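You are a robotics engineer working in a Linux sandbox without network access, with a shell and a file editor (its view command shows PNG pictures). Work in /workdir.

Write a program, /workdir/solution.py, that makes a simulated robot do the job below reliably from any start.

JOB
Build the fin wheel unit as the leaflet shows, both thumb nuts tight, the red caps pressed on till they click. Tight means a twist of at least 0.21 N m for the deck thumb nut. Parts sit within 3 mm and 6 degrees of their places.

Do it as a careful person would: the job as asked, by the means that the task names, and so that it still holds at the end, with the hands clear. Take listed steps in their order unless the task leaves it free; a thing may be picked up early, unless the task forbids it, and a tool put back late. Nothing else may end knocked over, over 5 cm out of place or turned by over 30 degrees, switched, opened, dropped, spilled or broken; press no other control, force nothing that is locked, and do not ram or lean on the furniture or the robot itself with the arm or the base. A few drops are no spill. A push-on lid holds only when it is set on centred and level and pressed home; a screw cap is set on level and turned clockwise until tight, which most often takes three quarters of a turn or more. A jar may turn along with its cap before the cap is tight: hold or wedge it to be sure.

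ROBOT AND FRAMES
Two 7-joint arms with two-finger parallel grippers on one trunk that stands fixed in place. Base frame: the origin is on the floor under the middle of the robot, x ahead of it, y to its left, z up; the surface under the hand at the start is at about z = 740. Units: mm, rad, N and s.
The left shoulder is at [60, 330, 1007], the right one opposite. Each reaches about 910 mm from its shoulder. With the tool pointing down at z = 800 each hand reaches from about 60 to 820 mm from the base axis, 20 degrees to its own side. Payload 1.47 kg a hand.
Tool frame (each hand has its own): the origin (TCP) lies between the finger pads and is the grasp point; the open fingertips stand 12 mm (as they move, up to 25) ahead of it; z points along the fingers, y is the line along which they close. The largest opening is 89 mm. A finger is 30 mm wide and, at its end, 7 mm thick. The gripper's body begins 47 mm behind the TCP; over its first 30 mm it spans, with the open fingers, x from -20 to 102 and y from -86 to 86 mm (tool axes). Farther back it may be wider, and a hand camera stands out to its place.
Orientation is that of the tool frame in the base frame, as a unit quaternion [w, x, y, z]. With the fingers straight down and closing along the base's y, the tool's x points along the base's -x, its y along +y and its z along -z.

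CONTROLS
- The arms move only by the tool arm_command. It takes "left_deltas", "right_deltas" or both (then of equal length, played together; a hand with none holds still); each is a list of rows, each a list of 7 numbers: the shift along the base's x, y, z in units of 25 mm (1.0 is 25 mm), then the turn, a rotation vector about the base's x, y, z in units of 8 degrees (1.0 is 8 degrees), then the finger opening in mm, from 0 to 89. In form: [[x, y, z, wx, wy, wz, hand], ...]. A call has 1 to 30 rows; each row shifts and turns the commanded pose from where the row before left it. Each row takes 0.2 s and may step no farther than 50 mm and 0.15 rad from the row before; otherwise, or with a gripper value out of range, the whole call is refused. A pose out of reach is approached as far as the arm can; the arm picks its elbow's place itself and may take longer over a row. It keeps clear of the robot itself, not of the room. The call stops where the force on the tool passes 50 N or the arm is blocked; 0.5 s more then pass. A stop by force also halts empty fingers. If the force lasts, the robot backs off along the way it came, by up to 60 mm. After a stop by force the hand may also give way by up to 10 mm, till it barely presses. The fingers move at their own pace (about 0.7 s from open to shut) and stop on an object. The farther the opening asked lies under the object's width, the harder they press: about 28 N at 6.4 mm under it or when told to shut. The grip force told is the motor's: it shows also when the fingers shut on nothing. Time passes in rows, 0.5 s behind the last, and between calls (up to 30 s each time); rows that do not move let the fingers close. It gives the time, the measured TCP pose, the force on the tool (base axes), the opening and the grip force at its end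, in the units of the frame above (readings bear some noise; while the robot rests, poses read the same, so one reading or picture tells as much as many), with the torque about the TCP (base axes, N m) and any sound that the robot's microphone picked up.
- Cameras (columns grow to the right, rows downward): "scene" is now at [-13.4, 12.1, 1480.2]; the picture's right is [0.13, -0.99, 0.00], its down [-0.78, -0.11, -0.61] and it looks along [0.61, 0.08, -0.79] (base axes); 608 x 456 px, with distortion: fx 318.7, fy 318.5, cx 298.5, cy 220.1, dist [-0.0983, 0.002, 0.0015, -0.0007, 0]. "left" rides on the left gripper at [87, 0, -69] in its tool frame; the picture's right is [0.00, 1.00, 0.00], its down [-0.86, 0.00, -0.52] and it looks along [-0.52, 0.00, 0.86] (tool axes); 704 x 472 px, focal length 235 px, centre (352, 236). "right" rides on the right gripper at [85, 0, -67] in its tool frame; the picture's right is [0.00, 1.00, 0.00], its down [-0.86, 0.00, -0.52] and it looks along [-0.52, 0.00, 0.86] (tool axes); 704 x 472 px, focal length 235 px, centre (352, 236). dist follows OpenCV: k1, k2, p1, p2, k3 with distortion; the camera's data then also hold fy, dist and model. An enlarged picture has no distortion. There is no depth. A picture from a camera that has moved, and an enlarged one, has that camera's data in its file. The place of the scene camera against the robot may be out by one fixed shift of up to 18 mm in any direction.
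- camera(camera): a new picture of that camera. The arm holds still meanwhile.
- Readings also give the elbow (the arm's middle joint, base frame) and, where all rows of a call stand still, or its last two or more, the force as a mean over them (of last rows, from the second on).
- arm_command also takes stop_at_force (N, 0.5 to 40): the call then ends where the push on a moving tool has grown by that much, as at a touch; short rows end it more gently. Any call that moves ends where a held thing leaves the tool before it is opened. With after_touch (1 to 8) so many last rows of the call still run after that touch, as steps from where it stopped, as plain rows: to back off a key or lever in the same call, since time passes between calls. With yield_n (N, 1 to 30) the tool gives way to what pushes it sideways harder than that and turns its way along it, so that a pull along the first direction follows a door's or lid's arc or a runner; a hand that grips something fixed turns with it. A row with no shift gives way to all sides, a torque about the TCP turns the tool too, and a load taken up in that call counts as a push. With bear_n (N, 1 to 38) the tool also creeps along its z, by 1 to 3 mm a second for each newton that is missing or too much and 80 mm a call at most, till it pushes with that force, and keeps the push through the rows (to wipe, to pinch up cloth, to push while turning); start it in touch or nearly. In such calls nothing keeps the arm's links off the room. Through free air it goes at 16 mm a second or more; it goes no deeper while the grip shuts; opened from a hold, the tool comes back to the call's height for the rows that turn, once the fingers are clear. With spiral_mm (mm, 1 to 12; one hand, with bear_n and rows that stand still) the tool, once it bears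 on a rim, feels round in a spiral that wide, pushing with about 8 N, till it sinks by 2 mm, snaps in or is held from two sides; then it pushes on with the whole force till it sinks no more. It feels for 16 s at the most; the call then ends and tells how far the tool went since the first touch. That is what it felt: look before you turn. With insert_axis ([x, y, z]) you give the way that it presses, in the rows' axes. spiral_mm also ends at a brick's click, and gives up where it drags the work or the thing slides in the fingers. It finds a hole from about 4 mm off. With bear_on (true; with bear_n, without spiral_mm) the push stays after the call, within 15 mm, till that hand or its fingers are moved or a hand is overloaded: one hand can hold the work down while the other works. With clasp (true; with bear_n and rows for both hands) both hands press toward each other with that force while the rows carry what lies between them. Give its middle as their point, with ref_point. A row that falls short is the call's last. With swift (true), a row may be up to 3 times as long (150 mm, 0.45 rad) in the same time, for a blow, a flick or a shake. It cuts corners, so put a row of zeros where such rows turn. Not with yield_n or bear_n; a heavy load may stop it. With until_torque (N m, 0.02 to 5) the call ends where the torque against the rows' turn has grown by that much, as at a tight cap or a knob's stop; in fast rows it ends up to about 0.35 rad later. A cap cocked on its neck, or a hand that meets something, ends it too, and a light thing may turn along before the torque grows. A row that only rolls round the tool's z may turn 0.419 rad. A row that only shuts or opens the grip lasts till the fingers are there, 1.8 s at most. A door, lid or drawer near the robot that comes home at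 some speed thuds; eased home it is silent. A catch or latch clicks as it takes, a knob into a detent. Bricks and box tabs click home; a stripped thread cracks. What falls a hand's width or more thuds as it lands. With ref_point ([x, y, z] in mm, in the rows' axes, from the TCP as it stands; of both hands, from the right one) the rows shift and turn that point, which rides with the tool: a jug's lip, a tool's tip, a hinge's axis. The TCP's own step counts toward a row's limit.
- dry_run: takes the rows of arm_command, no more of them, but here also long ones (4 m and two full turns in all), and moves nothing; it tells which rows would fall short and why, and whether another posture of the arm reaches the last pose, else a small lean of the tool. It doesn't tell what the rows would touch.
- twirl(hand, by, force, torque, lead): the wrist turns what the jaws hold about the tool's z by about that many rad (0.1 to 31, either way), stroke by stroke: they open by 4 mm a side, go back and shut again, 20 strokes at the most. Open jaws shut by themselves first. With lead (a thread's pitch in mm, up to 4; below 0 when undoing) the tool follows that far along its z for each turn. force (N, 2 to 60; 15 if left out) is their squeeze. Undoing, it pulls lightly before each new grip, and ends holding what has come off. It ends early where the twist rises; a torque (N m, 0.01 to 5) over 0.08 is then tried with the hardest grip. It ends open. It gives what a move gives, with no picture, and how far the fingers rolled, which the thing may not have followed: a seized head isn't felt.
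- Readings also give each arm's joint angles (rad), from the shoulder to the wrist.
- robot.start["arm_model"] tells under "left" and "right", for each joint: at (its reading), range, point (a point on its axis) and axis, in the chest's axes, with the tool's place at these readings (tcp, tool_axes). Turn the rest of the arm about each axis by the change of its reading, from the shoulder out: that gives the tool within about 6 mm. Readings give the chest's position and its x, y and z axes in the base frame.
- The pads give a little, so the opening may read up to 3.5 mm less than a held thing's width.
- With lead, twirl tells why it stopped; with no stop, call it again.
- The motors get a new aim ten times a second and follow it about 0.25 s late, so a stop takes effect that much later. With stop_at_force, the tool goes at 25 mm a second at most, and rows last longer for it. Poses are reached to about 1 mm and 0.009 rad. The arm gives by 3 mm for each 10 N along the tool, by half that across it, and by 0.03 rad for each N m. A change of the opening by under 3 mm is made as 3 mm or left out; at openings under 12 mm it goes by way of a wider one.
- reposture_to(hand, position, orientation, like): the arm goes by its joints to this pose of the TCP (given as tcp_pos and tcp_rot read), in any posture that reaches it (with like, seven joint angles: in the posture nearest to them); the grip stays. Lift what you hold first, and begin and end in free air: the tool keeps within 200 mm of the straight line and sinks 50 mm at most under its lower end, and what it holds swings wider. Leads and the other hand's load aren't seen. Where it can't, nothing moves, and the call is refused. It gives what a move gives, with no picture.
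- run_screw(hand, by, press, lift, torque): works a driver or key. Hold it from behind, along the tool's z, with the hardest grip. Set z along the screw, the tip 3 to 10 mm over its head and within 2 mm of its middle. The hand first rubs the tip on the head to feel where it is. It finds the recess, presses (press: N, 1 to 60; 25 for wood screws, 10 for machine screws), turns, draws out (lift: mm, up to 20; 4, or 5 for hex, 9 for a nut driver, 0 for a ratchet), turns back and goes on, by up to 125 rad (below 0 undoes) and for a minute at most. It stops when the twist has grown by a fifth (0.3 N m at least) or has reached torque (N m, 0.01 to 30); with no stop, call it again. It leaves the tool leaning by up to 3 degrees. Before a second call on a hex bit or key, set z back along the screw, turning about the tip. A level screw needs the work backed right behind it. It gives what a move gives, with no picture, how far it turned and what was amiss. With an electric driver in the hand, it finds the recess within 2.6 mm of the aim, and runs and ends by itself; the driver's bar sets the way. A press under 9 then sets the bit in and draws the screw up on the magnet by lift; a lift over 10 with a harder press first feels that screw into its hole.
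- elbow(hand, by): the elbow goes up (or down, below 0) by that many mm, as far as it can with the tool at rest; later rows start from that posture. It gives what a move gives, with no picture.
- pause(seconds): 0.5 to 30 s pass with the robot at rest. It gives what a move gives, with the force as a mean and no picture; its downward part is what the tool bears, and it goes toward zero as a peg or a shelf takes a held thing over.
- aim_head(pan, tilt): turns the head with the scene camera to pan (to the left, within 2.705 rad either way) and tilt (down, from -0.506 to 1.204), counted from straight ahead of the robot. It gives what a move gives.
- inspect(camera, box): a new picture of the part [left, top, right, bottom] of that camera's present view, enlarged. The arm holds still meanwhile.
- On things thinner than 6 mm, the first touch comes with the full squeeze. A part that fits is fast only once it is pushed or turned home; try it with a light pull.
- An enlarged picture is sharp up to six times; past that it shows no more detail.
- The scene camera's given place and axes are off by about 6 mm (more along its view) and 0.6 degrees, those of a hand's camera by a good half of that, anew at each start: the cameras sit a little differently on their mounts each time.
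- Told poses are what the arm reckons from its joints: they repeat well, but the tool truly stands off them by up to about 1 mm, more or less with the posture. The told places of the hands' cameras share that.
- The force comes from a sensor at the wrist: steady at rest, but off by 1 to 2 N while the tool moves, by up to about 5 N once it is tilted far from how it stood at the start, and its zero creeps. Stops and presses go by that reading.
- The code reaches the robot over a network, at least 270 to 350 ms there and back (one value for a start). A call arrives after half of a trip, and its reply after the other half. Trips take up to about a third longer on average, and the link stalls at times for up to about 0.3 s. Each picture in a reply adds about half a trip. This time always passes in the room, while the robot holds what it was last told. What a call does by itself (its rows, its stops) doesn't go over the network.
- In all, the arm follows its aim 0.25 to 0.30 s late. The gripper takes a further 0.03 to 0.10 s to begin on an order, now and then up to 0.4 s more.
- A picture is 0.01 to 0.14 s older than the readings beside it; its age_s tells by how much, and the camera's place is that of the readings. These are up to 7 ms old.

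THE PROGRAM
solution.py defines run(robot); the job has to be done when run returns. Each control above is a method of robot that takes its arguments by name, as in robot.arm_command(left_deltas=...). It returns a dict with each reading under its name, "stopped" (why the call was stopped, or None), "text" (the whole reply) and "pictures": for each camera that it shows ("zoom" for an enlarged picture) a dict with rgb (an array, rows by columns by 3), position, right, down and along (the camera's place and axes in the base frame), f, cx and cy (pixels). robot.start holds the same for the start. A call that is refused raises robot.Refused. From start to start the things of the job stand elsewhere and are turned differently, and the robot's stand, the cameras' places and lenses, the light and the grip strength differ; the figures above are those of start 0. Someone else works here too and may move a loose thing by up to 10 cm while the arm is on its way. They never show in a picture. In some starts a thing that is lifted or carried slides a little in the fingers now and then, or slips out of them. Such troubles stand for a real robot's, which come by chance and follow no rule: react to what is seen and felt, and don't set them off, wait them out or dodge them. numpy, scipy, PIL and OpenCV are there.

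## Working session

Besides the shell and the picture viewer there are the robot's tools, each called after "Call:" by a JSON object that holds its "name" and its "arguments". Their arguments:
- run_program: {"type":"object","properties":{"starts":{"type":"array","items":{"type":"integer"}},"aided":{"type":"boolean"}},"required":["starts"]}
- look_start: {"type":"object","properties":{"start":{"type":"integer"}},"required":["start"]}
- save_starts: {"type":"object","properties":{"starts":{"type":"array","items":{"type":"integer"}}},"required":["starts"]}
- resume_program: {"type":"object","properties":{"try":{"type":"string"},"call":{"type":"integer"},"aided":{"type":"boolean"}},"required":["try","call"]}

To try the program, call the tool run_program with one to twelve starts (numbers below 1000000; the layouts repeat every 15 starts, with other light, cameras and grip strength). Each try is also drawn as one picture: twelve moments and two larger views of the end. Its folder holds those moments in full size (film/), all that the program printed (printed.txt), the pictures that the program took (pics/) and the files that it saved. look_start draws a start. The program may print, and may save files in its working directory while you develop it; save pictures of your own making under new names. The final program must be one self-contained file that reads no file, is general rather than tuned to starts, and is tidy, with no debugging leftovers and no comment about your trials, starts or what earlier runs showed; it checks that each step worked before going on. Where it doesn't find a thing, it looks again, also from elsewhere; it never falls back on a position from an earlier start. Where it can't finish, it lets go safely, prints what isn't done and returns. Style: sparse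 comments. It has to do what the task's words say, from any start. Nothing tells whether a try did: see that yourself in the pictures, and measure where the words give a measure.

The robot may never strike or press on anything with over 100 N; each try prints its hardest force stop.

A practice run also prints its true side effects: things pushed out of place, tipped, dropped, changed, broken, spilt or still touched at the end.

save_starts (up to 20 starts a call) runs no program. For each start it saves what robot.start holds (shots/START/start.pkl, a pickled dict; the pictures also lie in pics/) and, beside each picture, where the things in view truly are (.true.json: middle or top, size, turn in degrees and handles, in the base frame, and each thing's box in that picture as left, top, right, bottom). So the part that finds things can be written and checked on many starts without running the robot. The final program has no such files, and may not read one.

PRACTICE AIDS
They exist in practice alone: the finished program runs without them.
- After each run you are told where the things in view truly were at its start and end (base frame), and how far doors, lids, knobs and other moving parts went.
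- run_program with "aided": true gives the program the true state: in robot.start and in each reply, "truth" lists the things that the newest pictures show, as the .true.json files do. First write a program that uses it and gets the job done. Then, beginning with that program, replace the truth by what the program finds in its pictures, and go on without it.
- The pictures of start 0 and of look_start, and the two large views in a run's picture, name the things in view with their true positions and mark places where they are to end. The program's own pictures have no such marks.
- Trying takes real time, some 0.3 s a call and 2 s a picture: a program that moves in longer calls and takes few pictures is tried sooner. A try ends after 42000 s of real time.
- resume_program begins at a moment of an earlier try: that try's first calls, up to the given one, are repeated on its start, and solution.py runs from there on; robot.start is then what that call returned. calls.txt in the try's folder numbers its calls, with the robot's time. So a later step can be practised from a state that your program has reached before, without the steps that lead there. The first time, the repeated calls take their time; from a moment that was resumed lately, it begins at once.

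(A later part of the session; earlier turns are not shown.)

```bash
cd /workdir && cat src/b_vision.py
```

```text
# ---------------------------------------------------------------- seeing

def sample(image, uv, outside=cv2.BORDER_CONSTANT):
    uv = np.clip(uv, -9, 9999).astype(np.float32)
    return cv2.remap(image, uv[..., 0], uv[..., 1], cv2.INTER_LINEAR, borderMode=outside)


class View:
    """A picture without distortion, its camera corrected by mount, and the hand that may stand in it."""

    def __init__(self, picture, mount, hand=None):
        self.told = picture["position"], np.column_stack([picture[k] for k in ("right", "down", "along")])
        self.f, self.centre = picture["f"], np.array([picture["cx"], picture["cy"]])
        self.image = cv2.GaussianBlur(picture["rgb"].astype(np.float32), (0, 0), 0.8)
        self.size = np.array(self.image.shape[1::-1])
        self.hand = hand
        self.correct(mount)

    def correct(self, mount):
        pos, axes = self.told
        self.pos, self.axes = pos + axes @ mount[:3], axes @ turn(mount[3:])

    def project(self, points):
        local = (points - self.pos) @ self.axes
        return self.f * local[..., :2] / np.maximum(local[..., 2:], 1.0) + self.centre

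    def scale(self, point):
        """Pixels per mm at a point."""
        return self.f / max((point - self.pos) @ self.axes[:, 2], 1.0)

    def shows(self, points):
        uv = self.project(points)
        seen = np.all((uv > 2) & (uv < self.size - 3), axis=-1)
        if self.hand:
            pos, axes, opening = self.hand
            start, eye = (points - pos) @ axes, (self.pos - pos) @ axes
            way = eye - start + 1e-9
            for low, high in finger_boxes(opening):
                a, b = (low - 0.8 - start) / way, (high + 0.8 - start) / way
                enter, leave = np.minimum(a, b).max(-1), np.maximum(a, b).min(-1)
                seen &= (enter > leave) | (leave < 0) | (enter > 1)
        return seen

    def grain(self, sigma):
        """The direction of the edges, as a doubled angle weighted by their clearness."""
        tone = cv2.GaussianBlur(np.sqrt(self.image + 8), (0, 0), sigma)
        gy, gx = np.gradient(tone, axis=(0, 1))
        power = (gx * gx + gy * gy).sum(2)
        doubled = np.dstack([(gx * gx - gy * gy).sum(2), (2 * gx * gy).sum(2)])
        floor = max(12 * np.median(power), (0.12 / sigma) ** 2)
        return cv2.GaussianBlur(doubled / (power + floor)[..., None], (0, 0), sigma).astype(np.float32)

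    def colours(self):
        """Masks of the kit's colours, told from the mat's green in the same picture."""
        r, g, b = cv2.split(self.image + 3)
        warm, cool = np.log(r / g), np.log(b / g)
        greenish = (warm < -0.35) & (cool < 0.1) & (g > 20)
        if greenish.mean() < 0.02:
            mat_warm, mat_cool, mat_light = -0.8, -0.2, np.median(g)
        else:
            mat_warm, mat_cool, mat_light = (np.median(c[greenish]) for c in (warm, cool, g))
        cool, light = cool - mat_cool, g / mat_light
        cold = warm < 0.45 * mat_warm
        red = (warm > 0.9) & (r > 0.45 * mat_light) & (cool > -0.7)
        gold = (warm > 0.05) & (cool < -0.55) & (r > 0.45 * mat_light)
        blue = cold & (cool > 0.38) & (b > 0.45 * mat_light)
        green = cold & ~blue & (light > 0.4)
        rest = ~(red | gold | blue | green)
        masks = dict(red=red, gold=gold, blue=blue, green=green, light=rest & (light > 0.95), dark=rest & (light <= 0.95))
        masks.update(clear=green | blue, unlit=~masks["light"])
        return masks


def unhidden(view, part, others=()):
    """Which of the part's edge samples the camera can see."""
    points = part.point(part.shape.edges[:, :3])
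    seen = view.shows(points)
    for body in (part, *others):
        start = (points - body.pos) @ body.axes
        way = (view.pos - points) @ body.axes + 1e-9
        for x, y, radius, bottom, top in body.shape.solids:
            a, b = (bottom + 0.2 - start[:, 2]) / way[:, 2], (top - 0.2 - start[:, 2]) / way[:, 2]
            enter, leave = np.maximum(np.minimum(a, b), 0), np.maximum(a, b)
            off = start[:, :2] - (x, y)
            nearest = np.clip(-(off * way[:, :2]).sum(1) / (way[:, :2] ** 2).sum(1), enter, leave)
            miss = np.linalg.norm(off + nearest[:, None] * way[:, :2], axis=1)
            seen &= (leave < enter) | (miss > radius - 0.15)
    return seen


def projected(view, edges, pos, axes):
    """Where edge samples lie in the picture and their inward normals there, for one pose or many."""
    points = pos[..., None, :] + edges[:, :3] @ np.swapaxes(axes, -1, -2)
    uv = view.project(points)
    along = unit(view.project(points + 0.2 * edges[:, 3:6] @ np.swapaxes(axes, -1, -2)) - uv)
    return uv, np.stack([along[..., 1], -along[..., 0]], -1)


def best_pose(view, grain, edges, positions, axes):
    """Of many poses, the one whose edges agree best with the picture."""
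    positions, axes = np.broadcast_arrays(np.asarray(positions)[..., None], np.asarray(axes))
    positions, axes = positions[..., 0].reshape(-1, 3), axes.reshape(-1, 3, 3)
    scores = []
    for k in range(0, len(axes), 2000):
        uv, n = projected(view, edges, positions[k:k + 2000], axes[k:k + 2000])
        g = sample(grain, uv)
        scores.append((g[..., 0] * (n[..., 0] ** 2 - n[..., 1] ** 2) + g[..., 1] * 2 * n[..., 0] * n[..., 1]).mean(1))
    best = np.argmax(np.concatenate(scores))
    return positions[best], axes[best]


def match_edges(view, part, reach, others=()):
    """For the visible edge samples: the picture's edge within reach mm across them, and how clear it is."""
    edges = part.shape.edges[unhidden(view, part, others)]
    if len(edges) < 12:
        return edges[:0, :3], np.zeros((0, 2)), np.zeros((0, 2)), np.zeros(0)
    uv, normal = projected(view, edges, part.pos, part.axes)
    pixels = max(reach * view.scale(part.pos), 2.0)
    offsets = np.arange(-np.ceil(pixels) - 1, np.ceil(pixels) + 1.1, 0.5)
    line = uv[:, None] + offsets[:, None] * normal[:, None]
    side = normal[:, None, ::-1] * (1, -1)
    profile = sum(sample(view.image, line + k * side, cv2.BORDER_REPLICATE) for k in (-1, 0, 1)) / 3
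    slope = (profile[:, 2:] - profile[:, :-2]) / np.sqrt(profile.mean((1, 2), keepdims=True) + 8)
    offsets, inside = offsets[1:-1], edges[:, None, 6:9]
    strength = np.where(inside.any(2), (slope * inside).sum(2), np.linalg.norm(slope, axis=2))
    k = 1 + np.argmax((strength * np.exp(-(offsets / pixels) ** 2))[:, 1:-1], axis=1)
    rows = np.arange(len(k))
    for _ in range(2):
        k = np.clip(k + np.argmax([strength[rows, k + d] for d in (-1, 0, 1)], axis=0) - 1, 1, len(offsets) - 2)
    before, peak, after = (strength[rows, k + d] for d in (-1, 0, 1))
    fine = np.clip(0.25 * (after - before) / np.maximum(2 * peak - before - after, 1e-6), -0.5, 0.5)
    weight = np.clip(peak / 0.6 - 0.3, 0, 1) * (peak >= np.maximum(before, after))
    return edges[:, :3], uv + (offsets[k] + fine)[:, None] * normal, normal, weight


def misfit(view, part, matches):
    """The matched edges' distances from the part's, in mm."""
    points, targets, normal, _ = matches
    return ((view.project(part.point(points)) - targets) * normal).sum(1) / view.scale(part.pos)


def settle(errors, weights, x, slacks):
    """Robust least squares. x is in units of its prior spread; slacks are the errors expected, round by round."""
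    for slack in slacks:
        e = errors(x)
        slopes = np.column_stack([(errors(x + 1e-3 * d) - e) / 1e-3 for d in np.eye(len(x))])
        w = weights / (slack ** 2 + e ** 2)
        x = x - np.linalg.solve(slopes.T * w @ slopes + np.eye(len(x)), slopes.T * w @ e + x)
    return x


def refine(view, part, freedom, frame=np.eye(3), others=(), reaches=(1.5, 0.8, 0.5)):
    """Fits the part's pose to the picture's edges.

    freedom: how far it may shift along (mm) and turn about (degrees) the frame's axes. Sets fit, the share
    of its visible edges that were found.
    """
    freedom = np.asarray(freedom, float)
    free = freedom > 0
    pivot = UP * part.shape.height / 2

    def moved(x):
        change = np.zeros(6)
        change[free] = x * freedom[free]
        axes = turn(frame @ np.radians(change[3:])) @ part.axes
        return Part(part.shape, part.point(pivot) + frame @ change[:3] - axes @ pivot, axes)

    x = np.zeros(free.sum())
    for reach in reaches:
        matches = match_edges(view, moved(x), reach, others)
        if not len(matches[0]):
            return Part(part.shape, part.pos, part.axes)
        x = settle(lambda x: misfit(view, moved(x), matches), matches[3] / 3, x, np.array([0.6, 0.3, 0.25]) * reach)
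    found = moved(x)
    close = abs(misfit(view, found, matches)) < max(part.shape.vague, 0.7 / view.scale(found.pos))
    found.fit = float((close * matches[3]).sum() / max(len(close), 40))
    return found


def spread(limit, step):
    n = int(round(limit / step))
    return np.arange(-n, n + 1) * step


def locate(view, guess, within, others=(), freedom=(3, 3, 0, 0, 0, 5)):
    """The exact place and spin of an upright part that stands within so many mm of the guess."""
    shape, pos, axes = guess.shape, guess.pos, guess.axes
    edges = shape.edges[unhidden(view, guess, others)]
    if len(edges) < 30:
        return Part(shape, pos, axes)
    grain = view.grain(max(1.0, 0.45 * view.scale(pos)))
    places = pos + np.array(list(product(spread(within, 0.7), spread(within, 0.7), [0])))
    if shape is PLATE:
        pos, axes = best_pose(view, grain, edges[::4], places, np.array([spin(a) @ axes for a in spread(3, 0.75)])[:, None])
    else:
        plain = edges[edges[:, 9] == 0]
        pos, axes = best_pose(view, grain, plain if len(plain) else edges, places, axes)
        if shape.period:
            spins = np.array([spin(a) @ axes for a in spread(shape.period / 2, 1.5)])
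            pos, axes = best_pose(view, grain, shape.edges[shape.edges[:, 9] == 1], pos, spins)
    return refine(view, Part(shape, pos, axes), np.multiply(freedom, [1] * 5 + [shape.period > 0]), others=others)


def disc(radius, inner=0.0):
    n = int(np.ceil(radius))
    r = np.hypot(*np.mgrid[-n:n + 1, -n:n + 1])
    return ((r <= radius) & (r >= inner)).astype(np.uint8)


class Map:
    """What some views show of a patch of the table, seen from above."""
    CELL = 2.0

    def __init__(self, views, low, high):
        self.views, self.low = views, np.array(low, float)
        xs, ys = (np.arange(a, b, self.CELL) for a, b in zip(low, high))
        self.xy = np.stack(np.meshgrid(xs, ys, indexing="ij"), -1)
        self.masks = [view.colours() for view in views]
        self.levels = {}

    def level(self, height):
        """For each view, the pixels of the cells at that height and which cells are taken from it."""
        if height not in self.levels:
            points = np.dstack([self.xy, np.full(self.xy.shape[:2], TABLE_Z + height)])
            taken, self.levels[height] = np.zeros(points.shape[:2], bool), []
            for view in self.views:
                seen = view.shows(points) & ~taken
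                taken |= seen
                self.levels[height].append((view.project(points), seen))
        return self.levels[height]

    def seen(self, height):
        return sum(seen.astype(np.float32) for _, seen in self.level(height))

    def colour(self, name, height):
        return sum(sample(masks[name].astype(np.float32), uv) * seen
                   for masks, (uv, seen) in zip(self.masks, self.level(height)))

    def cell(self, points):
        index = np.round((np.asarray(points)[..., :2] - self.low) / self.CELL).astype(int)
        return tuple(np.moveaxis(np.clip(index, 0, np.array(self.xy.shape[:2]) - 1), -1, 0))

    def regions(self, mask):
        count, labels = cv2.connectedComponents(mask.astype(np.uint8))
        return [labels == k for k in range(1, count)]

    def rectangle(self, region):
        """Middle, length, width and heading of the rectangle round a region."""
        corners = cv2.boxPoints(cv2.minAreaRect(self.xy[region].astype(np.float32)))
        short, long = sorted((corners[1] - corners[0], corners[2] - corners[1]), key=np.linalg.norm)
        return corners.mean(0), np.linalg.norm(long), np.linalg.norm(short), heading(long)

    def bulky(self, mask, size):
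        return cv2.morphologyEx(mask.astype(np.uint8), cv2.MORPH_OPEN, disc(size / 2 / self.CELL)) > 0

    def base(self):
        """The blue base, placed by its five orange collars."""
        blue = cv2.morphologyEx((self.colour("blue", 16) > 0.5).astype(np.uint8), cv2.MORPH_CLOSE, disc(8))
        regions = [r for r in self.regions(self.bulky(blue, 50)) if r.sum() * self.CELL ** 2 > 12000]
        if not regions:
            return None
        region = max(regions, key=np.sum)
        orange = self.colour("gold", COLLAR_Z) + self.colour("red", COLLAR_Z) + 0.4 * self.colour("dark", COLLAR_Z)
        near = cv2.filter2D(orange, -1, disc(5) / disc(5).sum())
        centres, best = self.xy[region], None
        for yaw in spread(30, 2):
            collars = np.array(SHAFTS + [IDLER_PIN]) @ spin(yaw)[:2, :2].T
            score = np.sqrt(np.maximum(near[self.cell(centres[:, None] + collars)], 0)).mean(1)
            if best is None or score.max() > best.fit:
                best = Part(BASE, at_height(centres[score.argmax()], TABLE_Z), spin(yaw), score.max())
        return best if best.fit > 0.3 else None

    def near(self, part, margin):
        """The cells within a margin of the part's footprint."""
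        return part.gap(np.dstack([self.xy, np.full(self.xy.shape[:2], TABLE_Z)])) < margin

    def grown(self, mask, margin):
        return cv2.dilate(mask.astype(np.uint8), disc(margin / self.CELL)) > 0

    def surroundings(self, base):
        """The cells beyond the free mat: floor, leaflet and bin."""
        other = (self.colour("green", 0) < 0.5) & ~self.near(base, 30)
        regions = self.regions(self.bulky(cv2.morphologyEx(other.astype(np.uint8), cv2.MORPH_CLOSE, disc(1)), 80))
        outer = [r for r in regions if r[0].any() or r[-1].any() or r[:, 0].any() or r[:, -1].any()]
        outer = np.any(outer + [other & False], axis=0)
        return outer | (self.grown(outer, 12) & other)

    def plate(self, allowed):
        light = cv2.morphologyEx(((self.colour("light", 4) > 0.5) & allowed).astype(np.uint8), cv2.MORPH_CLOSE, disc(2))
        for contour in cv2.findContours(light, cv2.RETR_EXTERNAL, cv2.CHAIN_APPROX_SIMPLE)[0]:
            cv2.drawContours(light, [contour], -1, 1, -1)
        for region in self.regions(self.bulky(light, 60)):
            middle, length, width, yaw = self.rectangle(region)
            if abs(length - PLATE_SIZE[0]) < 30 and abs(width - PLATE_SIZE[1]) < 22:
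                return Part(PLATE, at_height(middle, TABLE_Z), spin(yaw), 1.0)
        return None

    def small_parts(self, allowed, shapes):
        """The upright parts of these shapes whose middles lie in the allowed cells."""
        found = []
        for shape in shapes:
            shares, evidence = [], 1
            for colour, height, inner, outer in shape.looks:
                ring = disc(outer / self.CELL, inner / self.CELL).astype(np.float32)
                counted = self.seen(height) - (self.colour("blue", height) if colour == "dark" else 0)
                hits, total = (cv2.filter2D(m, -1, ring / ring.sum()) for m in (self.colour(colour, height), counted))
                shares.append((hits + 0.04) / (total + 0.06))
                evidence = np.minimum(evidence, hits + (colour == "clear"))
            body, around = np.array(shares[:-1]), shares[-1]
            score = 0.75 * body.mean(0) + 0.25 * around
            score *= allowed & (body.min(0) > 0.6) & (around > 0.4) & (evidence > 0.3)
            for _ in range(8):
                peak = np.unravel_index(score.argmax(), score.shape)
                if score[peak] < 0.78:
                    break
                off = np.linalg.norm(self.xy - self.xy[peak], axis=-1)
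                weight = np.maximum(score - score[peak] + 0.03, 0) * (off < 9)
                middle = (self.xy * weight[..., None]).sum((0, 1)) / weight.sum()
                found.append(Part(shape, at_height(middle, TABLE_Z), fit=float(score[peak])))
                score[off < 1.5 * shape.radius] = 0
        kept = []
        for part in sorted(found, key=lambda p: -p.fit - 0.1 * (p.shape is GEAR)):
            if all(apart(part.pos, k.pos) > 0.85 * (part.shape.radius + k.shape.radius) for k in kept):
                kept.append(part)
        return kept


def calibrate(views, base, mount, base_freedom):
    """The camera's mount and the base's pose that agree with all the views, and the share of edges that fit."""
    matched = []
    for view in views:
        view.correct(mount)
        guess = Map([view], base.pos[:2] - (140, 200), base.pos[:2] + (140, 200)).base()
        if guess:
            guess = refine(view, guess, (10, 10, 20, 0, 0, 5), reaches=(5, 4, 3))
            guess = refine(view, guess, (10, 10, 20, 1, 1, 5), reaches=(3, 2, 1, 0.6))
            if guess.fit > 0.45:
                matched.append((view, match_edges(view, guess, 0.6)))
    if not matched:
        return mount, base, 0
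    freedom = np.array([8, 8, 12, 0.008, 0.008, 0.008, *base_freedom])

    def moved(x):
        change = x * freedom
        for view, _ in matched:
            view.correct(change[:6])
        return change[:6], Part(BASE, base.pos + change[6:9], spin(change[9]) @ base.axes)

    def errors(x):
        part = moved(x)[1]
        return np.concatenate([misfit(view, part, m) for view, m in matched])

    weights = np.concatenate([m[3] for _, m in matched]) / 30
    x = settle(errors, weights, np.zeros(10), (20, 5, 2, 1, 0.6, 0.4, 0.4, 0.4))
    mount, base = moved(x)
    good = sum(np.median(abs(misfit(view, base, m))[m[3] > 0.5]) < max(0.4, 0.6 / view.scale(base.pos))
               for view, m in matched)
    return mount, base, good
```

```bash
cd /workdir && cat src/c_arm.py src/d_plan.py
```

```text
# ---------------------------------------------------------------- arms

OPEN = 89.0
ARM_LENGTH, WRIST_BACK, WRIST_SIDE = 648.0, 247.0, 76.0


def tip_ahead(opening):
    return float(np.interp(opening, [0, 10, 28, 40, 49, 55, 70, 89],
                           [24.5, 25.2, 25.2, 24.2, 23.0, 22.0, 18.8, 12.3]))


def finger_boxes(opening):
    """Boxes (low and high corner, tool frame) that hold the fingers and their links."""
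    tip, half = tip_ahead(opening), opening / 2
    boxes = []
    for inner, outer, front, back in ((0, 7.5, 0, 14), (0, 12, 14, 28), (0, 16, 28, 42), (2, 30, 42, 58), (0, 44, 58, 85)):
        for side in (1, -1):
            ys = sorted((side * (half + inner), side * (half + outer)))
            boxes.append((np.array([-15, ys[0], tip - back]), np.array([15, ys[1], tip - front])))
    return boxes


class Arm:
    def __init__(self, robot, side):
        self.robot, self.side = robot, side
        self.sign = 1 if side == "left" else -1
        start = robot.start
        self.shoulder = np.array(start["chest position"]) + start["arm_model"][side]["point"][0]
        self.opening = OPEN
        self.mount = np.zeros(6)
        self.base = self.held = None     # the base as this arm reckons it; the held part in the tool frame
        self.parked = self.clicked = False
        self.read(start)
        self.aim, self.aim_axes = self.pos, self.axes
        self.lens = (start["pictures"][side]["position"] - self.pos) @ self.axes
        self.lens_axes = self.axes.T @ np.column_stack([start["pictures"][side][k] for k in ("right", "down", "along")])

    def read(self, reply):
        w, x, y, z = reply[self.side + "_tcp_rot"]
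        self.axes = Rotation.from_quat([x, y, z, w]).as_matrix()
        self.pos = np.array(reply[self.side + "_tcp_pos"], float)
        self.force = np.array(reply[self.side + "_ft_force"], float)
        self.torque = np.array(reply[self.side + "_ft_torque"], float)
        self.width = reply[self.side + "_gripper_width"]
        self.joints = reply[self.side + "_joint angles"]
        self.clicked |= any(sound in reply["text"] for sound in ("snap", "click"))
        return reply

    def point(self, local):
        return self.pos + self.axes @ local

    def camera(self):
        return self.point(self.lens + self.lens_axes @ self.mount[:3]), self.axes @ self.lens_axes

    def viewpoint(self, target, roll=0.0, more_tilt=0.0):
        """A pose in reach and clear of the table from which the camera sees the target."""
        for tilt in range(5, 60, 3):
            axes = tool_axes(self.bearing(target), tilt + more_tilt) @ spin(roll)
            pos = target - axes @ (self.lens + 200 * turn([0, np.radians(-20), 0]) @ UP)
            pos[2] = max(pos[2], TABLE_Z + 130)
            if self.spare_reach(pos, axes) > 15:
                break
        return pos, axes

    def bearing(self, pos):
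        return heading(pos - self.shoulder)

    def spare_reach(self, pos, axes):
        """How far the arm could still stretch at this pose."""
        back = pos - WRIST_BACK * axes[:, 2] - self.shoulder
        along = back @ axes[:, 2]
        across = np.linalg.norm(back - along * axes[:, 2])
        return ARM_LENGTH - np.hypot(along, across - WRIST_SIDE)

    def send(self, steps, **options):
        """Plays (shift, rotation vector) steps at the present finger opening and keeps track of the commanded pose."""
        for first in range(0, len(steps), 30):
            chunk = steps[first:first + 30]
            rows = [[*map(float, np.divide(shift, 25)), *map(float, np.degrees(rot) / 8), float(self.opening)]
                    for shift, rot in chunk]
            reply = self.read(self.robot.arm_command(**{self.side + "_deltas": rows}, **options))
            if 'heard' in reply['text'] and 'snap' not in reply['text']: dbg('  HEARD', dbg_text(reply), self.pos)  #dbg
            way = np.sum([shift for shift, _ in chunk], axis=0)
            if reply["stopped"]:
                if 'as much as was asked' not in reply['stopped']: dbg('  STOP', reply['stopped'], self.pos)  #dbg
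                self.aim = self.aim + unit(way) * (unit(way) @ (self.pos - self.aim))
                self.trust_reading(0.0)
                break
            self.aim = self.aim + way
            for _, rot in chunk:
                self.aim_axes = turn(rot) @ self.aim_axes
            self.trust_reading(0.0 if options else 0.25)
        return reply

    def trust_reading(self, share):
        """Draws the reckoned commanded pose toward the measured one; all the way where they disagree."""
        if np.linalg.norm(self.force) > 6 and share < 1:
            return
        if not self.is_at(self.aim, self.aim_axes, 5, 1.5):
            if share < 1: dbg('  OFF', self.pos - self.aim, np.degrees(turn_of(self.axes @ self.aim_axes.T)))  #dbg
            share = 1.0
        self.aim = self.aim + share * (self.pos - self.aim)
        self.aim_axes = turn(share * turn_of(self.axes @ self.aim_axes.T)) @ self.aim_axes

    def fingers(self, opening):
        self.opening = min(max(opening, 0.0), OPEN)
        return self.send([(np.zeros(3), np.zeros(3))])

    def shift(self, by, step=25.0, **options):
        n = max(1, int(np.ceil(np.linalg.norm(by) / step)))
        return self.send([(np.divide(by, n), np.zeros(3))] * n, **options)

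    def path(self, pos, axes, step):
        """Steps to a pose. The wrist unwinds past the arm's bearing and the way bends in where reach is short."""
        yaw0, yaw1 = heading(self.aim_axes[:, 1]) + 90, heading(axes[:, 1]) + 90
        wound = self.bearing(self.aim) + self.sign * np.clip(np.degrees(self.joints[6]), -90, 90)
        yaw0 = wound + wrap(yaw0 - wound)
        yaw1 = self.bearing(pos) + wrap(yaw1 - self.bearing(pos))
        rest = spin(-yaw0) @ self.aim_axes
        swing = turn_of(spin(-yaw1) @ axes @ rest.T)
        angle = np.radians(abs(yaw1 - yaw0)) + np.linalg.norm(swing)
        n = max(1, int(np.ceil(max(np.linalg.norm(pos - self.aim) / step, angle / 0.14))))
        poses = [(self.aim, self.aim_axes)]
        for k in np.arange(1, n + 1) / n:
            p = self.aim + k * (pos - self.aim)
            a = spin(yaw0 + k * (yaw1 - yaw0)) @ turn(k * swing) @ rest
            short = min(self.spare_reach(p, a), 0.0) if k < 1 else 0.0
            poses.append((p + 1.2 * short * unit(at_height(p - self.shoulder, 0)), a))
        steps = []
        for (p0, a0), (p1, a1) in zip(poses, poses[1:]):
            parts = int(np.linalg.norm(p1 - p0) // 48) + 1
            steps += [((p1 - p0) / parts, turn_of(a1 @ a0.T) / parts)] * parts
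        return steps

    def move(self, pos, axes=None, step=35.0, **options):
        return self.send(self.path(np.asarray(pos, float), self.aim_axes if axes is None else axes, step), **options)

    def is_at(self, pos, axes, mm, degrees):
        off = np.degrees(np.linalg.norm(turn_of(axes @ self.axes.T)))
        return np.linalg.norm(pos - self.pos) < mm and off < degrees
# ---------------------------------------------------------------- planning grips

PLAY = 5.0
TILTS = (0, 6, 12, 18, 24, 30, 36, 42, 48)
CARRY_Z = TABLE_Z + 92
LEAFLET_LEAN = 0.27
HAND_BODY = [((-22, -46, -80), (22, 46, -47)), ((22, -28, -110), (120, 28, -54)), ((-58, -50, -130), (58, 50, -77))]


def hand_points(opening):
    """Points on the hand's outside, in the tool frame."""
    points = []
    for k, (low, high) in enumerate(finger_boxes(opening) + HAND_BODY):
        step = 5 if k < 6 else 10
        grid = np.array(list(product(*(np.linspace(a, b, int((b - a) // step) + 2) for a, b in zip(low, high)))))
        points.append(grid[(np.isclose(grid, low) | np.isclose(grid, high)).sum(1) >= 1 + (k < 10)])
        points.append(grid[np.isclose(grid[:, 2], high[2])])
    return np.unique(np.vstack(points), axis=0)


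def grip_pose(part, yaw, tilt):
    """The tool's pose on an upright part. A tilted hand takes it with the lower corner of its pads."""
    axes, corner = tool_axes(yaw, tilt), 8 * min(1, tilt / 25)
    height = part.shape.tips + (15 - corner) * np.sin(np.radians(tilt))
    return part.pos + UP * height - axes @ (-corner, 0, tip_ahead(part.shape.grip)), axes


class Room:
    """What the hand has to keep clear of: things, and the walls that stand behind the free mat."""

    def __init__(self, things, table, outside, base):
        self.things, self.table, self.base = things, table, base
        walls = outside & (table.xy[..., 0] > base.pos[0] + 90)
        self.wall_gap = cv2.distanceTransform((~walls).astype(np.uint8), cv2.DIST_L2, 5) * table.CELL

    def clearance(self, points, without=None):
        """The least gap for each row of a batch of point sets that differ in x and y only."""
        at_leaflet = abs(points[..., 1] - self.base.pos[1]) < 280
        leaning = (at_leaflet * LEAFLET_LEAN * (points[..., 2] - TABLE_Z))[..., None] * (1, 0, 0)
        gaps = self.wall_gap[self.table.cell(points - leaning)].min(1) - 5
        for thing in self.things:
            low = points[:, points[0, :, 2] < thing.pos[2] + thing.shape.height + 12]
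            if thing is not without and low.size and thing.gap(low[:, ::7]).min() < 40:
                gaps = np.minimum(gaps, thing.gap(low).min(1))
        return gaps

    def ease(self, arm, part, yaws, tilt):
        """How good it is to hold the part where it stands, for each yaw; -inf where it can't be done."""
        poses = [grip_pose(part, yaw, tilt) for yaw in yaws]
        lift = UP * max(CARRY_Z - part.pos[2], 0)
        spare = np.array([min(arm.spare_reach(p, a), arm.spare_reach(p + lift, a)) for p, a in poses])
        roll = abs(wrap(np.asarray(yaws) - arm.bearing(part.pos)))
        fine = (spare > 6) & (roll < 130)
        scores = np.full(len(yaws), -np.inf)
        if fine.any():
            hand = hand_points(part.shape.grip + 2 * PLAY)
            gap = self.clearance(np.array([p + hand @ a.T for (p, a), ok in zip(poses, fine) if ok]), part)
            scores[fine] = np.where(gap > 1.0, -12 / (np.clip(gap, 0, 12) + 1), -np.inf)
        return scores - 0.008 * roll - 12 / np.clip(spare, 1, 40)


@dataclass
class Grip:
    arm: Arm
    part: Part
    tilt: float
    yaw: float
    turned: float     # by how much the part is turned on its way
    score: float


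def plan_grip(room, arms, part, seat, tilts, match_spin):
    """The best way to take the part and to set it on the seat, or None."""
    period = part.shape.period if match_spin else 0
    yaws = part.yaw + np.array([0, 180]) if part.shape is PLATE else np.arange(-180, 180, 4.0)
    turns = seat.yaw - part.yaw + np.arange(0, 360, period) if period else np.arange(0, 360, 4.0)
    best = None
    for arm, tilt in product(arms, tilts):
        if best and best.score > -2.5 - 0.07 * tilt:
            continue
        taking = room.ease(arm, part, yaws, tilt)
        if not np.isfinite(taking).any():
            continue
        ends, index = np.unique(np.round(wrap(yaws[:, None] + turns), 3), return_inverse=True)
        setting = room.ease(arm, seat, ends, tilt)[index.reshape(len(yaws), -1)]
        scores = taking[:, None] + setting - 0.07 * tilt - 0.6 * arm.parked
        i, j = np.unravel_index(scores.argmax(), scores.shape)
        if np.isfinite(scores[i, j]) and (best is None or scores[i, j] > best.score):
            best = Grip(arm, part, tilt, yaws[i], wrap(turns[j]), scores[i, j])
    return best
```

```bash
cd /workdir && cat src/e_job.py; cat dev/dbg.py dev/build.py dev/common.py dev/sum.sh
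```

```text
# ---------------------------------------------------------------- the job

INSIDE_X = 650.0
NUT_TORQUE, NUT_PITCH, CAP_FORCE = 0.33, 1.25, 41.0
STEPS = ([(IDLER, IDLER_PIN, COLLAR_Z)] + [(GEAR, c, COLLAR_Z) for c in SHAFTS] + [(PLATE, (0, 0), POST_Z)]
         + [(NUT, c, NUT_Z) for c in POSTS]
         + [(GREY_WHEEL, c, WHEEL_Z) for c in SHAFTS if c[1] > 0]
         + [(GOLD_WHEEL, c, WHEEL_Z) for c in SHAFTS if c[1] < 0] + [(CAP, c, CAP_Z) for c in SHAFTS])
PIN_TOP = {IDLER: IDLER_PIN_Z, NUT: STUD_Z}
RESTS_HIGH = {NUT: 7.3, CAP: 2.0}     # above its seat, before it is screwed or pressed home


class Retry(Exception):
    """Things are not as they were seen."""


class Job:
    def __init__(self, robot):
        self.robot = robot
        self.arms = [Arm(robot, "left"), Arm(robot, "right")]
        self.head_mount = np.zeros(6)
        self.base = self.table = self.outside = None
        self.built, self.loose = [], []     # in the unit's frame; on the table

    # ---- looking

    def zoom(self, camera, box):
        reply = self.robot.inspect(camera=camera, box=[int(round(b)) for b in box])
        dbg_truth(reply)  #dbg
        return reply["pictures"]["zoom"]

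    def look(self, arm, middle, radius):
        """An enlarged picture of a ball round a point, from the hand's camera."""
        pos, axes = arm.camera()
        local = (middle - pos) @ axes
        lens = self.robot.start["pictures"][arm.side]
        size = np.array(lens["rgb"].shape[1::-1])
        depth = max(local[2], 30.0)
        half = size / 2 * np.clip(2.2 * radius * lens["f"] * np.linalg.norm(local) / depth ** 2 / size[1], 0.2, 0.98)
        centre = np.clip(lens["f"] * local[:2] / depth + (lens["cx"], lens["cy"]), half, size - half)
        return View(self.zoom(arm.side, [*(centre - half), *(centre + half)]), arm.mount, (arm.pos, arm.axes, arm.width))

    def head_views(self, points, half=(112, 84)):
        self.robot.aim_head(pan=0.0, tilt=0.85)
        wide = View(self.robot.camera(camera="scene")["pictures"]["scene"], self.head_mount)
        centres = np.clip(wide.project(np.array(points, float)), half, wide.size - half)
        return [View(self.zoom("scene", [*(c - half), *(c + half)]), self.head_mount) for c in centres]

    def find_base(self):
        views = self.head_views([(650, y, TABLE_Z) for y in (0, 300, -300)])
        self.base = Map(views, (400, -500), (950, 500)).base()
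        if not self.base:
            raise Stuck("the base is not in sight")
        for arm in self.arms:
            self.use(arm)
            seen = []
            for roll, more in ((0, 0), (75, 0), (0, 25), (-75, 0)):
                arm.move(*arm.viewpoint(self.base.point(35 * UP), roll, more))
                seen.append(self.look(arm, self.base.point(35 * UP), 95))
            arm.mount, arm.base, good = calibrate(seen, self.base, arm.mount, (50, 50, 0.7, 10))
            dbg('cal', arm.side, arm.mount, arm.base.pos, round(arm.base.yaw, 2), good)  #dbg
            if good < 3:
                raise Stuck("the base's pins can't be made out")
            self.base = arm.base
        self.head_mount = calibrate(views[:1], self.base, self.head_mount, (0, 0, 0, 0))[0]

    def needed(self):
        return {shape for shape, _, _ in STEPS[len(self.built):]}

    def survey(self):
        self.use(None)
        middle = self.base.pos[:2]
        views = self.head_views([(650, middle[1] + y, TABLE_Z) for y in (0, 380, -380)])
        table = self.table = Map(views, middle - (330, 720), middle + (400, 720))
        if self.outside is None:
            self.outside = table.surroundings(self.base)
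        free = ~table.grown(self.outside, 8) & ~table.near(self.base, 4)
        plate = table.plate(~self.outside & ~table.near(self.base, 0)) if PLATE in self.needed() else None
        if plate:
            free &= ~table.near(plate, 10)
        found = table.small_parts(free, [s for s in SMALL_PARTS if s in self.needed()]) + [plate] * bool(plate)
        hidden = [p for p in self.loose if self.behind_unit(p.pos) and all(f.gap(p.pos) > 8 for f in found)]
        self.loose = found + [Part(p.shape, p.pos, p.axes, 0.7) for p in hidden]
        dbg('survey', ' '.join('%s:%d,%d' % (p.shape.name[:3], *p.pos[:2]) for p in self.loose))  #dbg

    def behind_unit(self, pos):
        x, y, _ = pos - self.base.pos
        return 0 < x < 170 and abs(y) < 180

    def fixtures(self, base):
        return [base] + [part.carried_by(base) for part in self.built]

    def room(self):
        return Room(self.fixtures(self.base) + self.loose, self.table, self.outside, self.base)

    def sight_unit(self, arm, view, near):
        """The base as this picture shows it; the near part may hide some of its pins."""
        if near.shape is PLATE:
            return arm.base
        edges = BASE.edges[BASE.edges[:, 2] > POST_Z * (PLATE not in self.needed())]
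        guess = Part(Shape("unit", edges, BASE.solids), arm.base.pos, arm.base.axes)
        others = self.fixtures(arm.base)[1:] + [near]
        found = refine(view, guess, (0.7, 0.7, 0.2, 0, 0, 0.1), others=others, reaches=(1.5, 1, 0.6))
        dbg('  unit', found.pos - guess.pos, round(found.yaw - guess.yaw, 2), round(found.fit, 2), unhidden(view, guess, others).sum())  #dbg
        return Part(BASE, found.pos, found.axes) if found.fit > 0.5 else arm.base

    def sight_part(self, arm, part, within):
        """Places a loose part exactly, and from afar its neighbours too."""
        view = self.look(arm, part.point(UP * part.shape.height / 2), 60 + part.shape.radius)
        others = self.fixtures(arm.base)
        found = locate(view, part, within, others)
        dbg('  sight', found.shape.name, found.pos, round(found.yaw, 1), round(found.fit, 2), dbg_true(found))  #dbg
        dbg_keep('sight', view, found)  #dbg
        if found.fit < 0.4:
            dbg_pic(view, [found], others)  #dbg
            self.loose.remove(part)
            raise Retry(f"the {part.shape.name} is not where it was seen")
        part.pos, part.axes, part.fit, part.exact = found.pos, found.axes, 1.0, True
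        for other in self.loose:
            if not other.exact and other.gap(part.pos) < 70:
                better = locate(view, other, within, others)
                if better.fit > 0.6:
                    other.pos, other.axes = better.pos, better.axes

    def sight_held(self, arm, view):
        guess = arm.held.carried_by(arm)
        frame = spin(heading(arm.axes[:, 1]) + 90)
        found = refine(view, guess, (1, 1, 0.7, 0, 0.3, 3 * (guess.shape.period > 0)), frame, reaches=(2, 1, 0.5))
        free = refine(view, found, (5, 1, 5, 1, 8, 3 * (guess.shape.period > 0)), frame, reaches=(2, 1, 0.5))
        for p in (found, free): dbg('  held', (p.pos - guess.pos) @ frame, np.degrees(turn_of(p.axes @ guess.axes.T)) @ frame, round(p.fit, 2), arm.width, dbg_true(p))  #dbg
        dbg_keep('held', view, found); dbg_pic(view, [found])  #dbg
        arm.held = found.seen_from(arm)
        return found

    def sight_hexagon(self, place):
        """The spin, in the unit, of the drive gear that takes a wheel."""
        arm = min(self.arms, key=lambda a: (a.parked, apart(a.shoulder, self.base.pos)))
        self.use(arm)
        gear = Part(GEAR_TOP, arm.base.point(at_height(place.pos, COLLAR_Z)))
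        self.travel(arm, *arm.viewpoint(gear.point(40 * UP), 0, 10))
        view = self.look(arm, gear.point(46 * UP), 20)
        found = locate(view, gear, 1.5, freedom=(0.5, 0.5, 0.3, 0, 0, 5))
        dbg('  gear', found.pos - gear.pos, round(found.yaw, 1), round(found.fit, 2), dbg_true(Part(GEAR, found.pos, found.axes)))  #dbg
        return found.seen_from(arm.base).axes

    # ---- moving

    def use(self, chosen):
        """Parks the arms but the chosen one."""
        for arm in self.arms:
            if arm is not chosen and not arm.parked:
                self.travel(arm, np.array([400.0, arm.sign * 610, 960]), tool_axes(arm.sign * 40))
            arm.parked = arm is not chosen

    def travel(self, arm, pos, axes):
        """Goes to a pose at carrying height, turning only well in front of the leaflet."""
        if apart(arm.pos, pos) > 40 or not arm.is_at(arm.pos, axes, 1, 40):
            for p, a in ((arm.aim, arm.aim_axes), (pos, axes)):
                if p[0] > INSIDE_X + 10:
                    arm.move([INSIDE_X, p[1], p[2]], a)
        arm.move(pos, axes)

    def rise(self, arm):
        lowest = (arm.aim + hand_points(arm.width) @ arm.axes.T)[:, 2].min()
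        if arm.held:
            lowest = min(lowest, arm.held.carried_by(arm).pos[2])
        if lowest < CARRY_Z - 2:
            arm.shift(UP * (CARRY_Z - lowest), step=15)

    def hover(self, grip):
        self.use(grip.arm)
        grip.arm.opening = grip.part.shape.grip + 2 * PLAY
        pos, axes = grip_pose(grip.part, grip.yaw, grip.tilt)
        self.travel(grip.arm, pos + UP * (CARRY_Z - grip.part.pos[2]), axes)

    def take(self, grip):
        arm, part = grip.arm, grip.part
        self.hover(grip)
        pos, axes = grip_pose(part, grip.yaw, grip.tilt)
        above = UP * (part.shape.height - part.shape.tips + 8)
        if arm.move(pos + above, axes, step=8, stop_at_force=8)["stopped"]:
            raise Retry("the hand met something")
        self.sight_part(arm, part, 3)
        pos, axes = grip_pose(part, grip.yaw, grip.tilt)
        arm.move(pos + above, axes, step=5)
        if arm.move(pos, axes, step=3, stop_at_force=6)["stopped"]:
            raise Retry("the fingers met something")
        arm.fingers(0)
        dbg('  shut', arm.width, arm.pos - pos, arm.force)  #dbg
        if not -4.5 < arm.width - part.shape.grip < 2:
            arm.fingers(part.shape.grip + 2 * PLAY)
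            raise Retry("the grip missed")
        arm.held = part.seen_from(arm)
        arm.held.pos[1] -= arm.held.point(UP * part.shape.height / 2)[1]
        self.loose.remove(part)
        self.rise(arm)

    def pose_for(self, arm, part):
        """The tool's pose that has the held part in this pose."""
        axes = part.axes @ arm.held.axes.T
        return part.pos - axes @ arm.held.pos, axes

    def bring(self, arm, seat):
        """Carries the held part over its seat and looks at it there."""
        pos, axes = self.pose_for(arm, seat)
        self.travel(arm, pos + UP * (CARRY_Z - seat.pos[2]), axes)
        if arm.width < 10: self.survey(); raise Stuck('dropped')  #dbg
        view = self.look(arm, at_height(seat.pos, CARRY_Z - 25), 85)
        self.sight_held(arm, view)
        return view

    def short_of(self, arm, seat):
        return arm.held.carried_by(arm).pos[2] - seat.pos[2]

    def insert(self, arm, seat):
        """Lowers the held part over its pin till it rests. Where it catches, it is wiggled under a light push."""
        rest = RESTS_HIGH.get(seat.shape, 0)
        pos, axes = self.pose_for(arm, seat)
        arm.move(pos + UP * (TABLE_Z + PIN_TOP.get(seat.shape, SHAFT_Z) + 4 - seat.pos[2]), axes, step=5)
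        zero, caught = arm.force, 0
        for _ in range(25):
            before, load = self.short_of(arm, seat), arm.force - zero
            if not caught:
                arm.shift(-UP * (before - rest + 4), step=2, stop_at_force=6)
            else:
                side = 0.15 * at_height(load, 0) - UP * np.clip((13 - load[2]) / 2, -2, 3)
                swing = np.radians(min(caught, 5)) * UP
                stir = [min(0.15 * (caught - 1), 0.8) * spin(45 * k)[0] for k in range(8)]
                arm.send([(side / 8 + d, k * swing) for d, k in zip(stir, (1, 1, -1, -1, -1, -1, 1, 1))],
                         ref_point=list(arm.held.carried_by(arm).pos - arm.pos))
            dbg('  push', caught, round(self.short_of(arm, seat), 1), (arm.pos - pos)[:2], arm.force - zero)  #dbg
            if self.short_of(arm, seat) < rest + 1.2:
                return True
            caught = 0 if caught and (arm.force - zero)[2] < 2 and before - self.short_of(arm, seat) > 1.5 else caught + 1
            if caught > 9:
                break
        dbg('  NOT IN')  #dbg
        return False

    def let_go(self, arm):
        """Takes the weight off the hand and opens it."""
        arm.move(arm.pos, step=3) if np.linalg.norm(arm.aim - arm.pos) > 2 else None
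        arm.opening, arm.held = arm.held.shape.grip + 2 * PLAY, None
        arm.fingers(arm.opening)

    def tighten(self, arm):
        arm.move(arm.pos - UP, step=3)
        arm.held = None
        for _ in range(7):
            reply = arm.read(self.robot.twirl(hand=arm.side, by=31, force=15, torque=NUT_TORQUE, lead=NUT_PITCH))
            dbg('  twirl', arm.pos, dbg_text(reply))  #dbg
            if reply["stopped"]:
                break
        arm.opening = arm.width
        arm.trust_reading(1.0)

    def press(self, arm, seat):
        """Presses a cap with the shut fingertips till it clicks."""
        yaw = heading(arm.aim_axes[:, 1]) + 90
        tilt = next((t for t in TILTS if arm.spare_reach(seat.pos + 70 * UP, tool_axes(yaw, t)) > 8), TILTS[-1])
        axes, tips = tool_axes(yaw, tilt), (-13 * bool(tilt), 0, tip_ahead(0))
        arm.opening = 0.0
        arm.move(seat.pos + UP * (CAP.height + 12) - axes @ tips, axes, step=10)
        zero = arm.force
        arm.shift(-16 * UP, step=2, stop_at_force=5)
        for _ in range(20):
            load = arm.force - zero
            if load[2] > (15 if arm.clicked else CAP_FORCE):
                break
            arm.shift(0.15 * at_height(load, 0) - UP * np.clip((CAP_FORCE + 3 - load[2]) / 4, 1.5, 5), step=1.5)
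        dbg('  press', _, arm.point(tips)[2] - seat.pos[2] - CAP.height, arm.force - zero, arm.clicked)  #dbg
        arm.move(arm.pos + 12 * UP, step=5)
        arm.opening = 50.0

    def set_down(self, arm, spot):
        self.bring(arm, spot)
        pos, axes = self.pose_for(arm, spot)
        arm.move(pos + 10 * UP, axes, step=8, stop_at_force=6)
        arm.move(pos - 4 * UP, axes, step=1, stop_at_force=4)
        dbg('  staged', self.short_of(arm, spot), arm.force)  #dbg
        self.let_go(arm)
        self.rise(arm)
        self.loose.append(spot)

    # ---- deciding

    def plan_stopover(self, room, part, seat, tilts):
        """A free spot on the table from which the part can be fitted, and the grip that takes it there."""
        spots = [Part(part.shape, np.array([x, y, TABLE_Z], float), part.axes)
                 for x in range(460, 581, 20) for y in range(-400, 401, 20)]
        gaps = np.min([t.gap(np.array([s.pos for s in spots])) for t in room.things if t is not part], axis=0)
        gaps -= part.shape.radius
        for k in np.argsort([0.1 * abs(s.pos[1]) - min(g, 50) for s, g in zip(spots, gaps)])[:25]:
            grip = gaps[k] > 8 and plan_grip(room, self.arms, part, spots[k], TILTS, False)
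            if grip and plan_grip(room, self.arms, spots[k], seat, tilts, False):
                return grip, spots[k]
        return None, None

    def choose(self, place):
        """The best grip on a part for this place, and the spot where it has to stop over, if any."""
        parts = [p for p in self.loose if p.shape is place.shape]
        if not parts:
            raise Retry(f"no {place.shape.name} is in sight")
        seat, room = place.carried_by(self.base), self.room()
        tilts = (0,) if place.shape is NUT else TILTS
        grips = [plan_grip(room, self.arms, p, seat, tilts, place.exact and (p.exact or p.shape is PLATE)) for p in parts]
        if any(grips):
            return max(filter(None, grips), key=lambda g: g.score + 10 * g.part.fit + 2 * g.part.exact), None
        for part in parts:
            grip, spot = self.plan_stopover(room, part, seat, tilts)
            if grip:
                return grip, spot
        raise Retry(f"no hand gets at the {place.shape.name}")

    def fit(self, place):
        """Fetches a part and fits it. Tells whether it is in its place."""
        shape = place.shape
        if shape in (GREY_WHEEL, GOLD_WHEEL) and not place.exact:
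            place.axes, place.exact = self.sight_hexagon(place), True
        grip, spot = self.choose(place)
        while not grip.part.exact:
            self.hover(grip)
            self.sight_part(grip.arm, grip.part, 11)
            grip, spot = self.choose(place)
        arm = grip.arm
        dbg('STEP', len(self.built), shape.name, arm.side, grip.tilt, round(grip.yaw), round(grip.turned), round(grip.score, 1), spot and spot.pos)  #dbg
        self.take(grip)
        axes = spin(grip.part.yaw + grip.turned)
        if spot:
            self.set_down(arm, Part(shape, spot.pos, axes, 1.0))
            return False
        seat = place.carried_by(arm.base)
        if place.exact:
            axes = spin(heading(axes[:, 0]) + wrap(seat.yaw - heading(axes[:, 0]), shape.period))
        seat.axes = axes
        view = self.bring(arm, seat)
        seat.pos = self.sight_unit(arm, view, arm.held.carried_by(arm)).point(place.pos)
        arm.clicked = False
        if not self.insert(arm, seat):
            raise Stuck("not in")
        if shape is NUT:
            self.tighten(arm)
        else:
            self.let_go(arm)
        self.rise(arm)
        if shape is CAP:
            self.press(arm, seat)
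            self.rise(arm)
        view = self.look(arm, seat.point(UP * 10), 70)
        seat.pos = self.sight_unit(arm, view, seat).point(place.pos)
        found = refine(view, seat, (0.3, 0.3, 5, 0, 0, 3 * (shape.period > 0)), others=self.fixtures(arm.base)[1:], reaches=(3, 2, 1, 0.5))
        dbg('  placed', found.pos - seat.pos, round(found.fit, 2), dbg_true(found)); dbg_keep('placed', view, found)  #dbg
        return True

    def build(self):
        for arm in self.arms:
            arm.move([470, arm.sign * 380, 1000], tool_axes(arm.sign * 100))
        self.use(None)
        self.find_base()
        self.survey()
        for shape, centre, height in STEPS:
            place = Part(shape, at_height(centre, height), spin(90), exact=shape is PLATE)
            for _ in range(5):
                try:
                    if self.fit(place):
                        break
                except Retry as trouble:
                    dbg('RETRY', trouble)  #dbg
                    for arm in self.arms:
                        arm.held = None
                        self.rise(arm)
                    self.survey()
            else:
                raise Stuck("tries")
            self.built.append(place)
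        self.use(None)


def run(robot):
    job = Job(robot)
    try:
        job.build()
    except Stuck as reason:
        print("Not done:", reason)
np.set_printoptions(precision=2, suppress=True, linewidth=200)
_log = open("dbg.txt", "w"); _truth = {}; _pics = []
def dbg(*a):
    _log.write(" ".join(map(str, a)) + "\n"); _log.flush()
def dbg_truth(reply):
    t = reply.get('truth')
    if t: _truth['t'] = t
def dbg_true(p):
    n = {'thumb nut': 'deck thumb nut'}.get(p.shape.name, p.shape.name)
    c = [t for t in _truth.get('t', []) if t['name'] == n]
    if not c: return ''
    t = min(c, key=lambda t: np.linalg.norm(p.point(UP * p.shape.height / 2) - t['centre']))
    return f"| true {np.array(t['centre']) - p.point(UP * p.shape.height / 2)} dyaw {wrap(t['yaw'] - p.yaw, p.shape.period or 1e-9):.1f} tilt {t['tilt']} z {t['foot_top_z']}"
def dbg_pic(view, parts, others=()):
    im = (255 * (np.clip(view.image, 0, 255)[..., ::-1] / 255.) ** .6).astype('u1').copy()
    for p in parts:
        for u in view.project(p.point(p.shape.edges[unhidden(view, p, [o for o in others if o is not p]), :3])):
            cv2.circle(im, (int(u[0] * 16), int(u[1] * 16)), 10, (0, 0, 255) if p.shape.name != 'wheel cap' else (255, 255, 0), -1, cv2.LINE_AA, 4)
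    _pics.append(1); cv2.imwrite(f"v{len(_pics):03d}.jpg", im); dbg('  pic', len(_pics))
def dbg_text(reply):
    return ' ; '.join(l for l in reply['text'].splitlines() if not l.startswith(('left_', 'right_', 'chest', 'head', 'time', 'left joints', 'right joints')))
def dbg_keep(tag, view, part):
    import pickle
    with open('views.pkl', 'ab') as f:
        pickle.dump(dict(tag=tag, name=part.shape.name, pos=part.pos, axes=part.axes, fit=part.fit, rgb=np.clip(view.image + .5, 0, 255).astype('u1'),
                         cam=(view.pos, view.axes, view.f, view.centre), hand=view.hand, truth=_truth.get('t')), f)
import sys,glob
final='final' in sys.argv
parts=[open(f).read().rstrip('\n') for f in sorted(glob.glob('/workdir/src/*.py'))]
if not final: parts.insert(1,open('/workdir/dev/dbg.py').read())
s='\n\n\n'.join(p.lstrip('\n') for p in parts)+'\n'
if final: s=''.join(l for l in s.splitlines(True) if '#dbg' not in l)
for a in sys.argv[1:]:
    if a.endswith('.py'): s+=open(a).read()
open('/workdir/solution.py','w').write(s); compile(s,'s','exec'); print(len(s.splitlines()),'lines')
import pickle,glob,sys,time,json
for f in sorted(glob.glob('/workdir/src/*.py')): exec(compile(open(f).read(),f,'exec'),globals())
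def dbg(*a): pass
dbg_pic=dbg_true=dbg_truth=dbg_keep=dbg_text=dbg
NAME={'drive gear':GEAR,'idler gear':IDLER,'pulling wheel':GREY_WHEEL,'sealing wheel':GOLD_WHEEL,'deck thumb nut':NUT,'wheel cap':CAP,'deck plate':PLATE}
def mkview(l,mount=np.zeros(6)): return View(l['pic'],mount,(l['pos'],l['axes'],l['opening']) if l['cam']!='scene' else None)
def overlay(view,parts,zoom=2,half=None,others=(),gamma=.6):
    im=(255*(np.clip(view.image,0,255)[...,::-1]/255.)**gamma).astype('u1'); im=cv2.resize(im,None,fx=zoom,fy=zoom,interpolation=cv2.INTER_CUBIC)
    for p in parts:
        uv=(view.project(p.point(p.shape.edges[unhidden(view,p,others),:3]))+.5)*zoom-.5
        for u in uv: cv2.circle(im,(int(u[0]*16),int(u[1]*16)),12,(0,0,255) if p.shape is not CAP else (255,255,0),-1,cv2.LINE_AA,4)
    if half:
        c=(view.project(parts[0].point(UP*parts[0].shape.height/2))*zoom); r=int(half*view.scale(parts[0].pos)*zoom)
        im=cv2.resize(cv2.getRectSubPix(im,(2*r,2*r),(float(c[0]),float(c[1]))),(380,380),interpolation=cv2.INTER_AREA)
    return im
def sheet(ims,n,path):
    ims=list(ims)
    while len(ims)%n: ims.append(ims[0]*0)
    cv2.imwrite(path,np.vstack([np.hstack(ims[i:i+n]) for i in range(0,len(ims),n)]))
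np.set_printoptions(precision=2,suppress=True,linewidth=200)
def classim(view):
    m=view.colours(); im=np.zeros(view.image.shape,'u1')
    for k,c in dict(red=(0,0,255),gold=(0,190,255),blue=(255,80,0),green=(0,110,0),light=(255,255,255),dark=(30,30,30)).items(): im[m[k]]=c
    return im
BYNAME={s.name:s for s in SMALL_PARTS+[PLATE]}
def kept(pattern):
    for f in sorted(glob.glob(f'/workdir/runs/{pattern}/views.pkl')):
        with open(f,'rb') as h:
            while True:
                try: d=pickle.load(h)
                except EOFError: break
                v=View.__new__(View); v.pos,v.axes,v.f,v.centre=d['cam']; v.image=d['rgb'].astype('f4'); v.size=np.array(v.image.shape[1::-1]); v.hand=d['hand']
                d['view']=v; d['run']=f.split('/')[-2]; d['part']=Part(BYNAME[d['name']],d['pos'],d['axes'],d['fit']); yield d
for f in runs/$1*/dbg.txt; do echo "== $f steps $(grep -c STEP $f) maxcaught $(grep push $f | awk '{print $2}' | sort -n | tail -1) stopovers $(grep -c staged $f)"; grep -E "RETRY|STOP|NOT IN|OFF|HEARD|TROUBLE" $f | cut -c1-170 | head -${2:-6}; done
```

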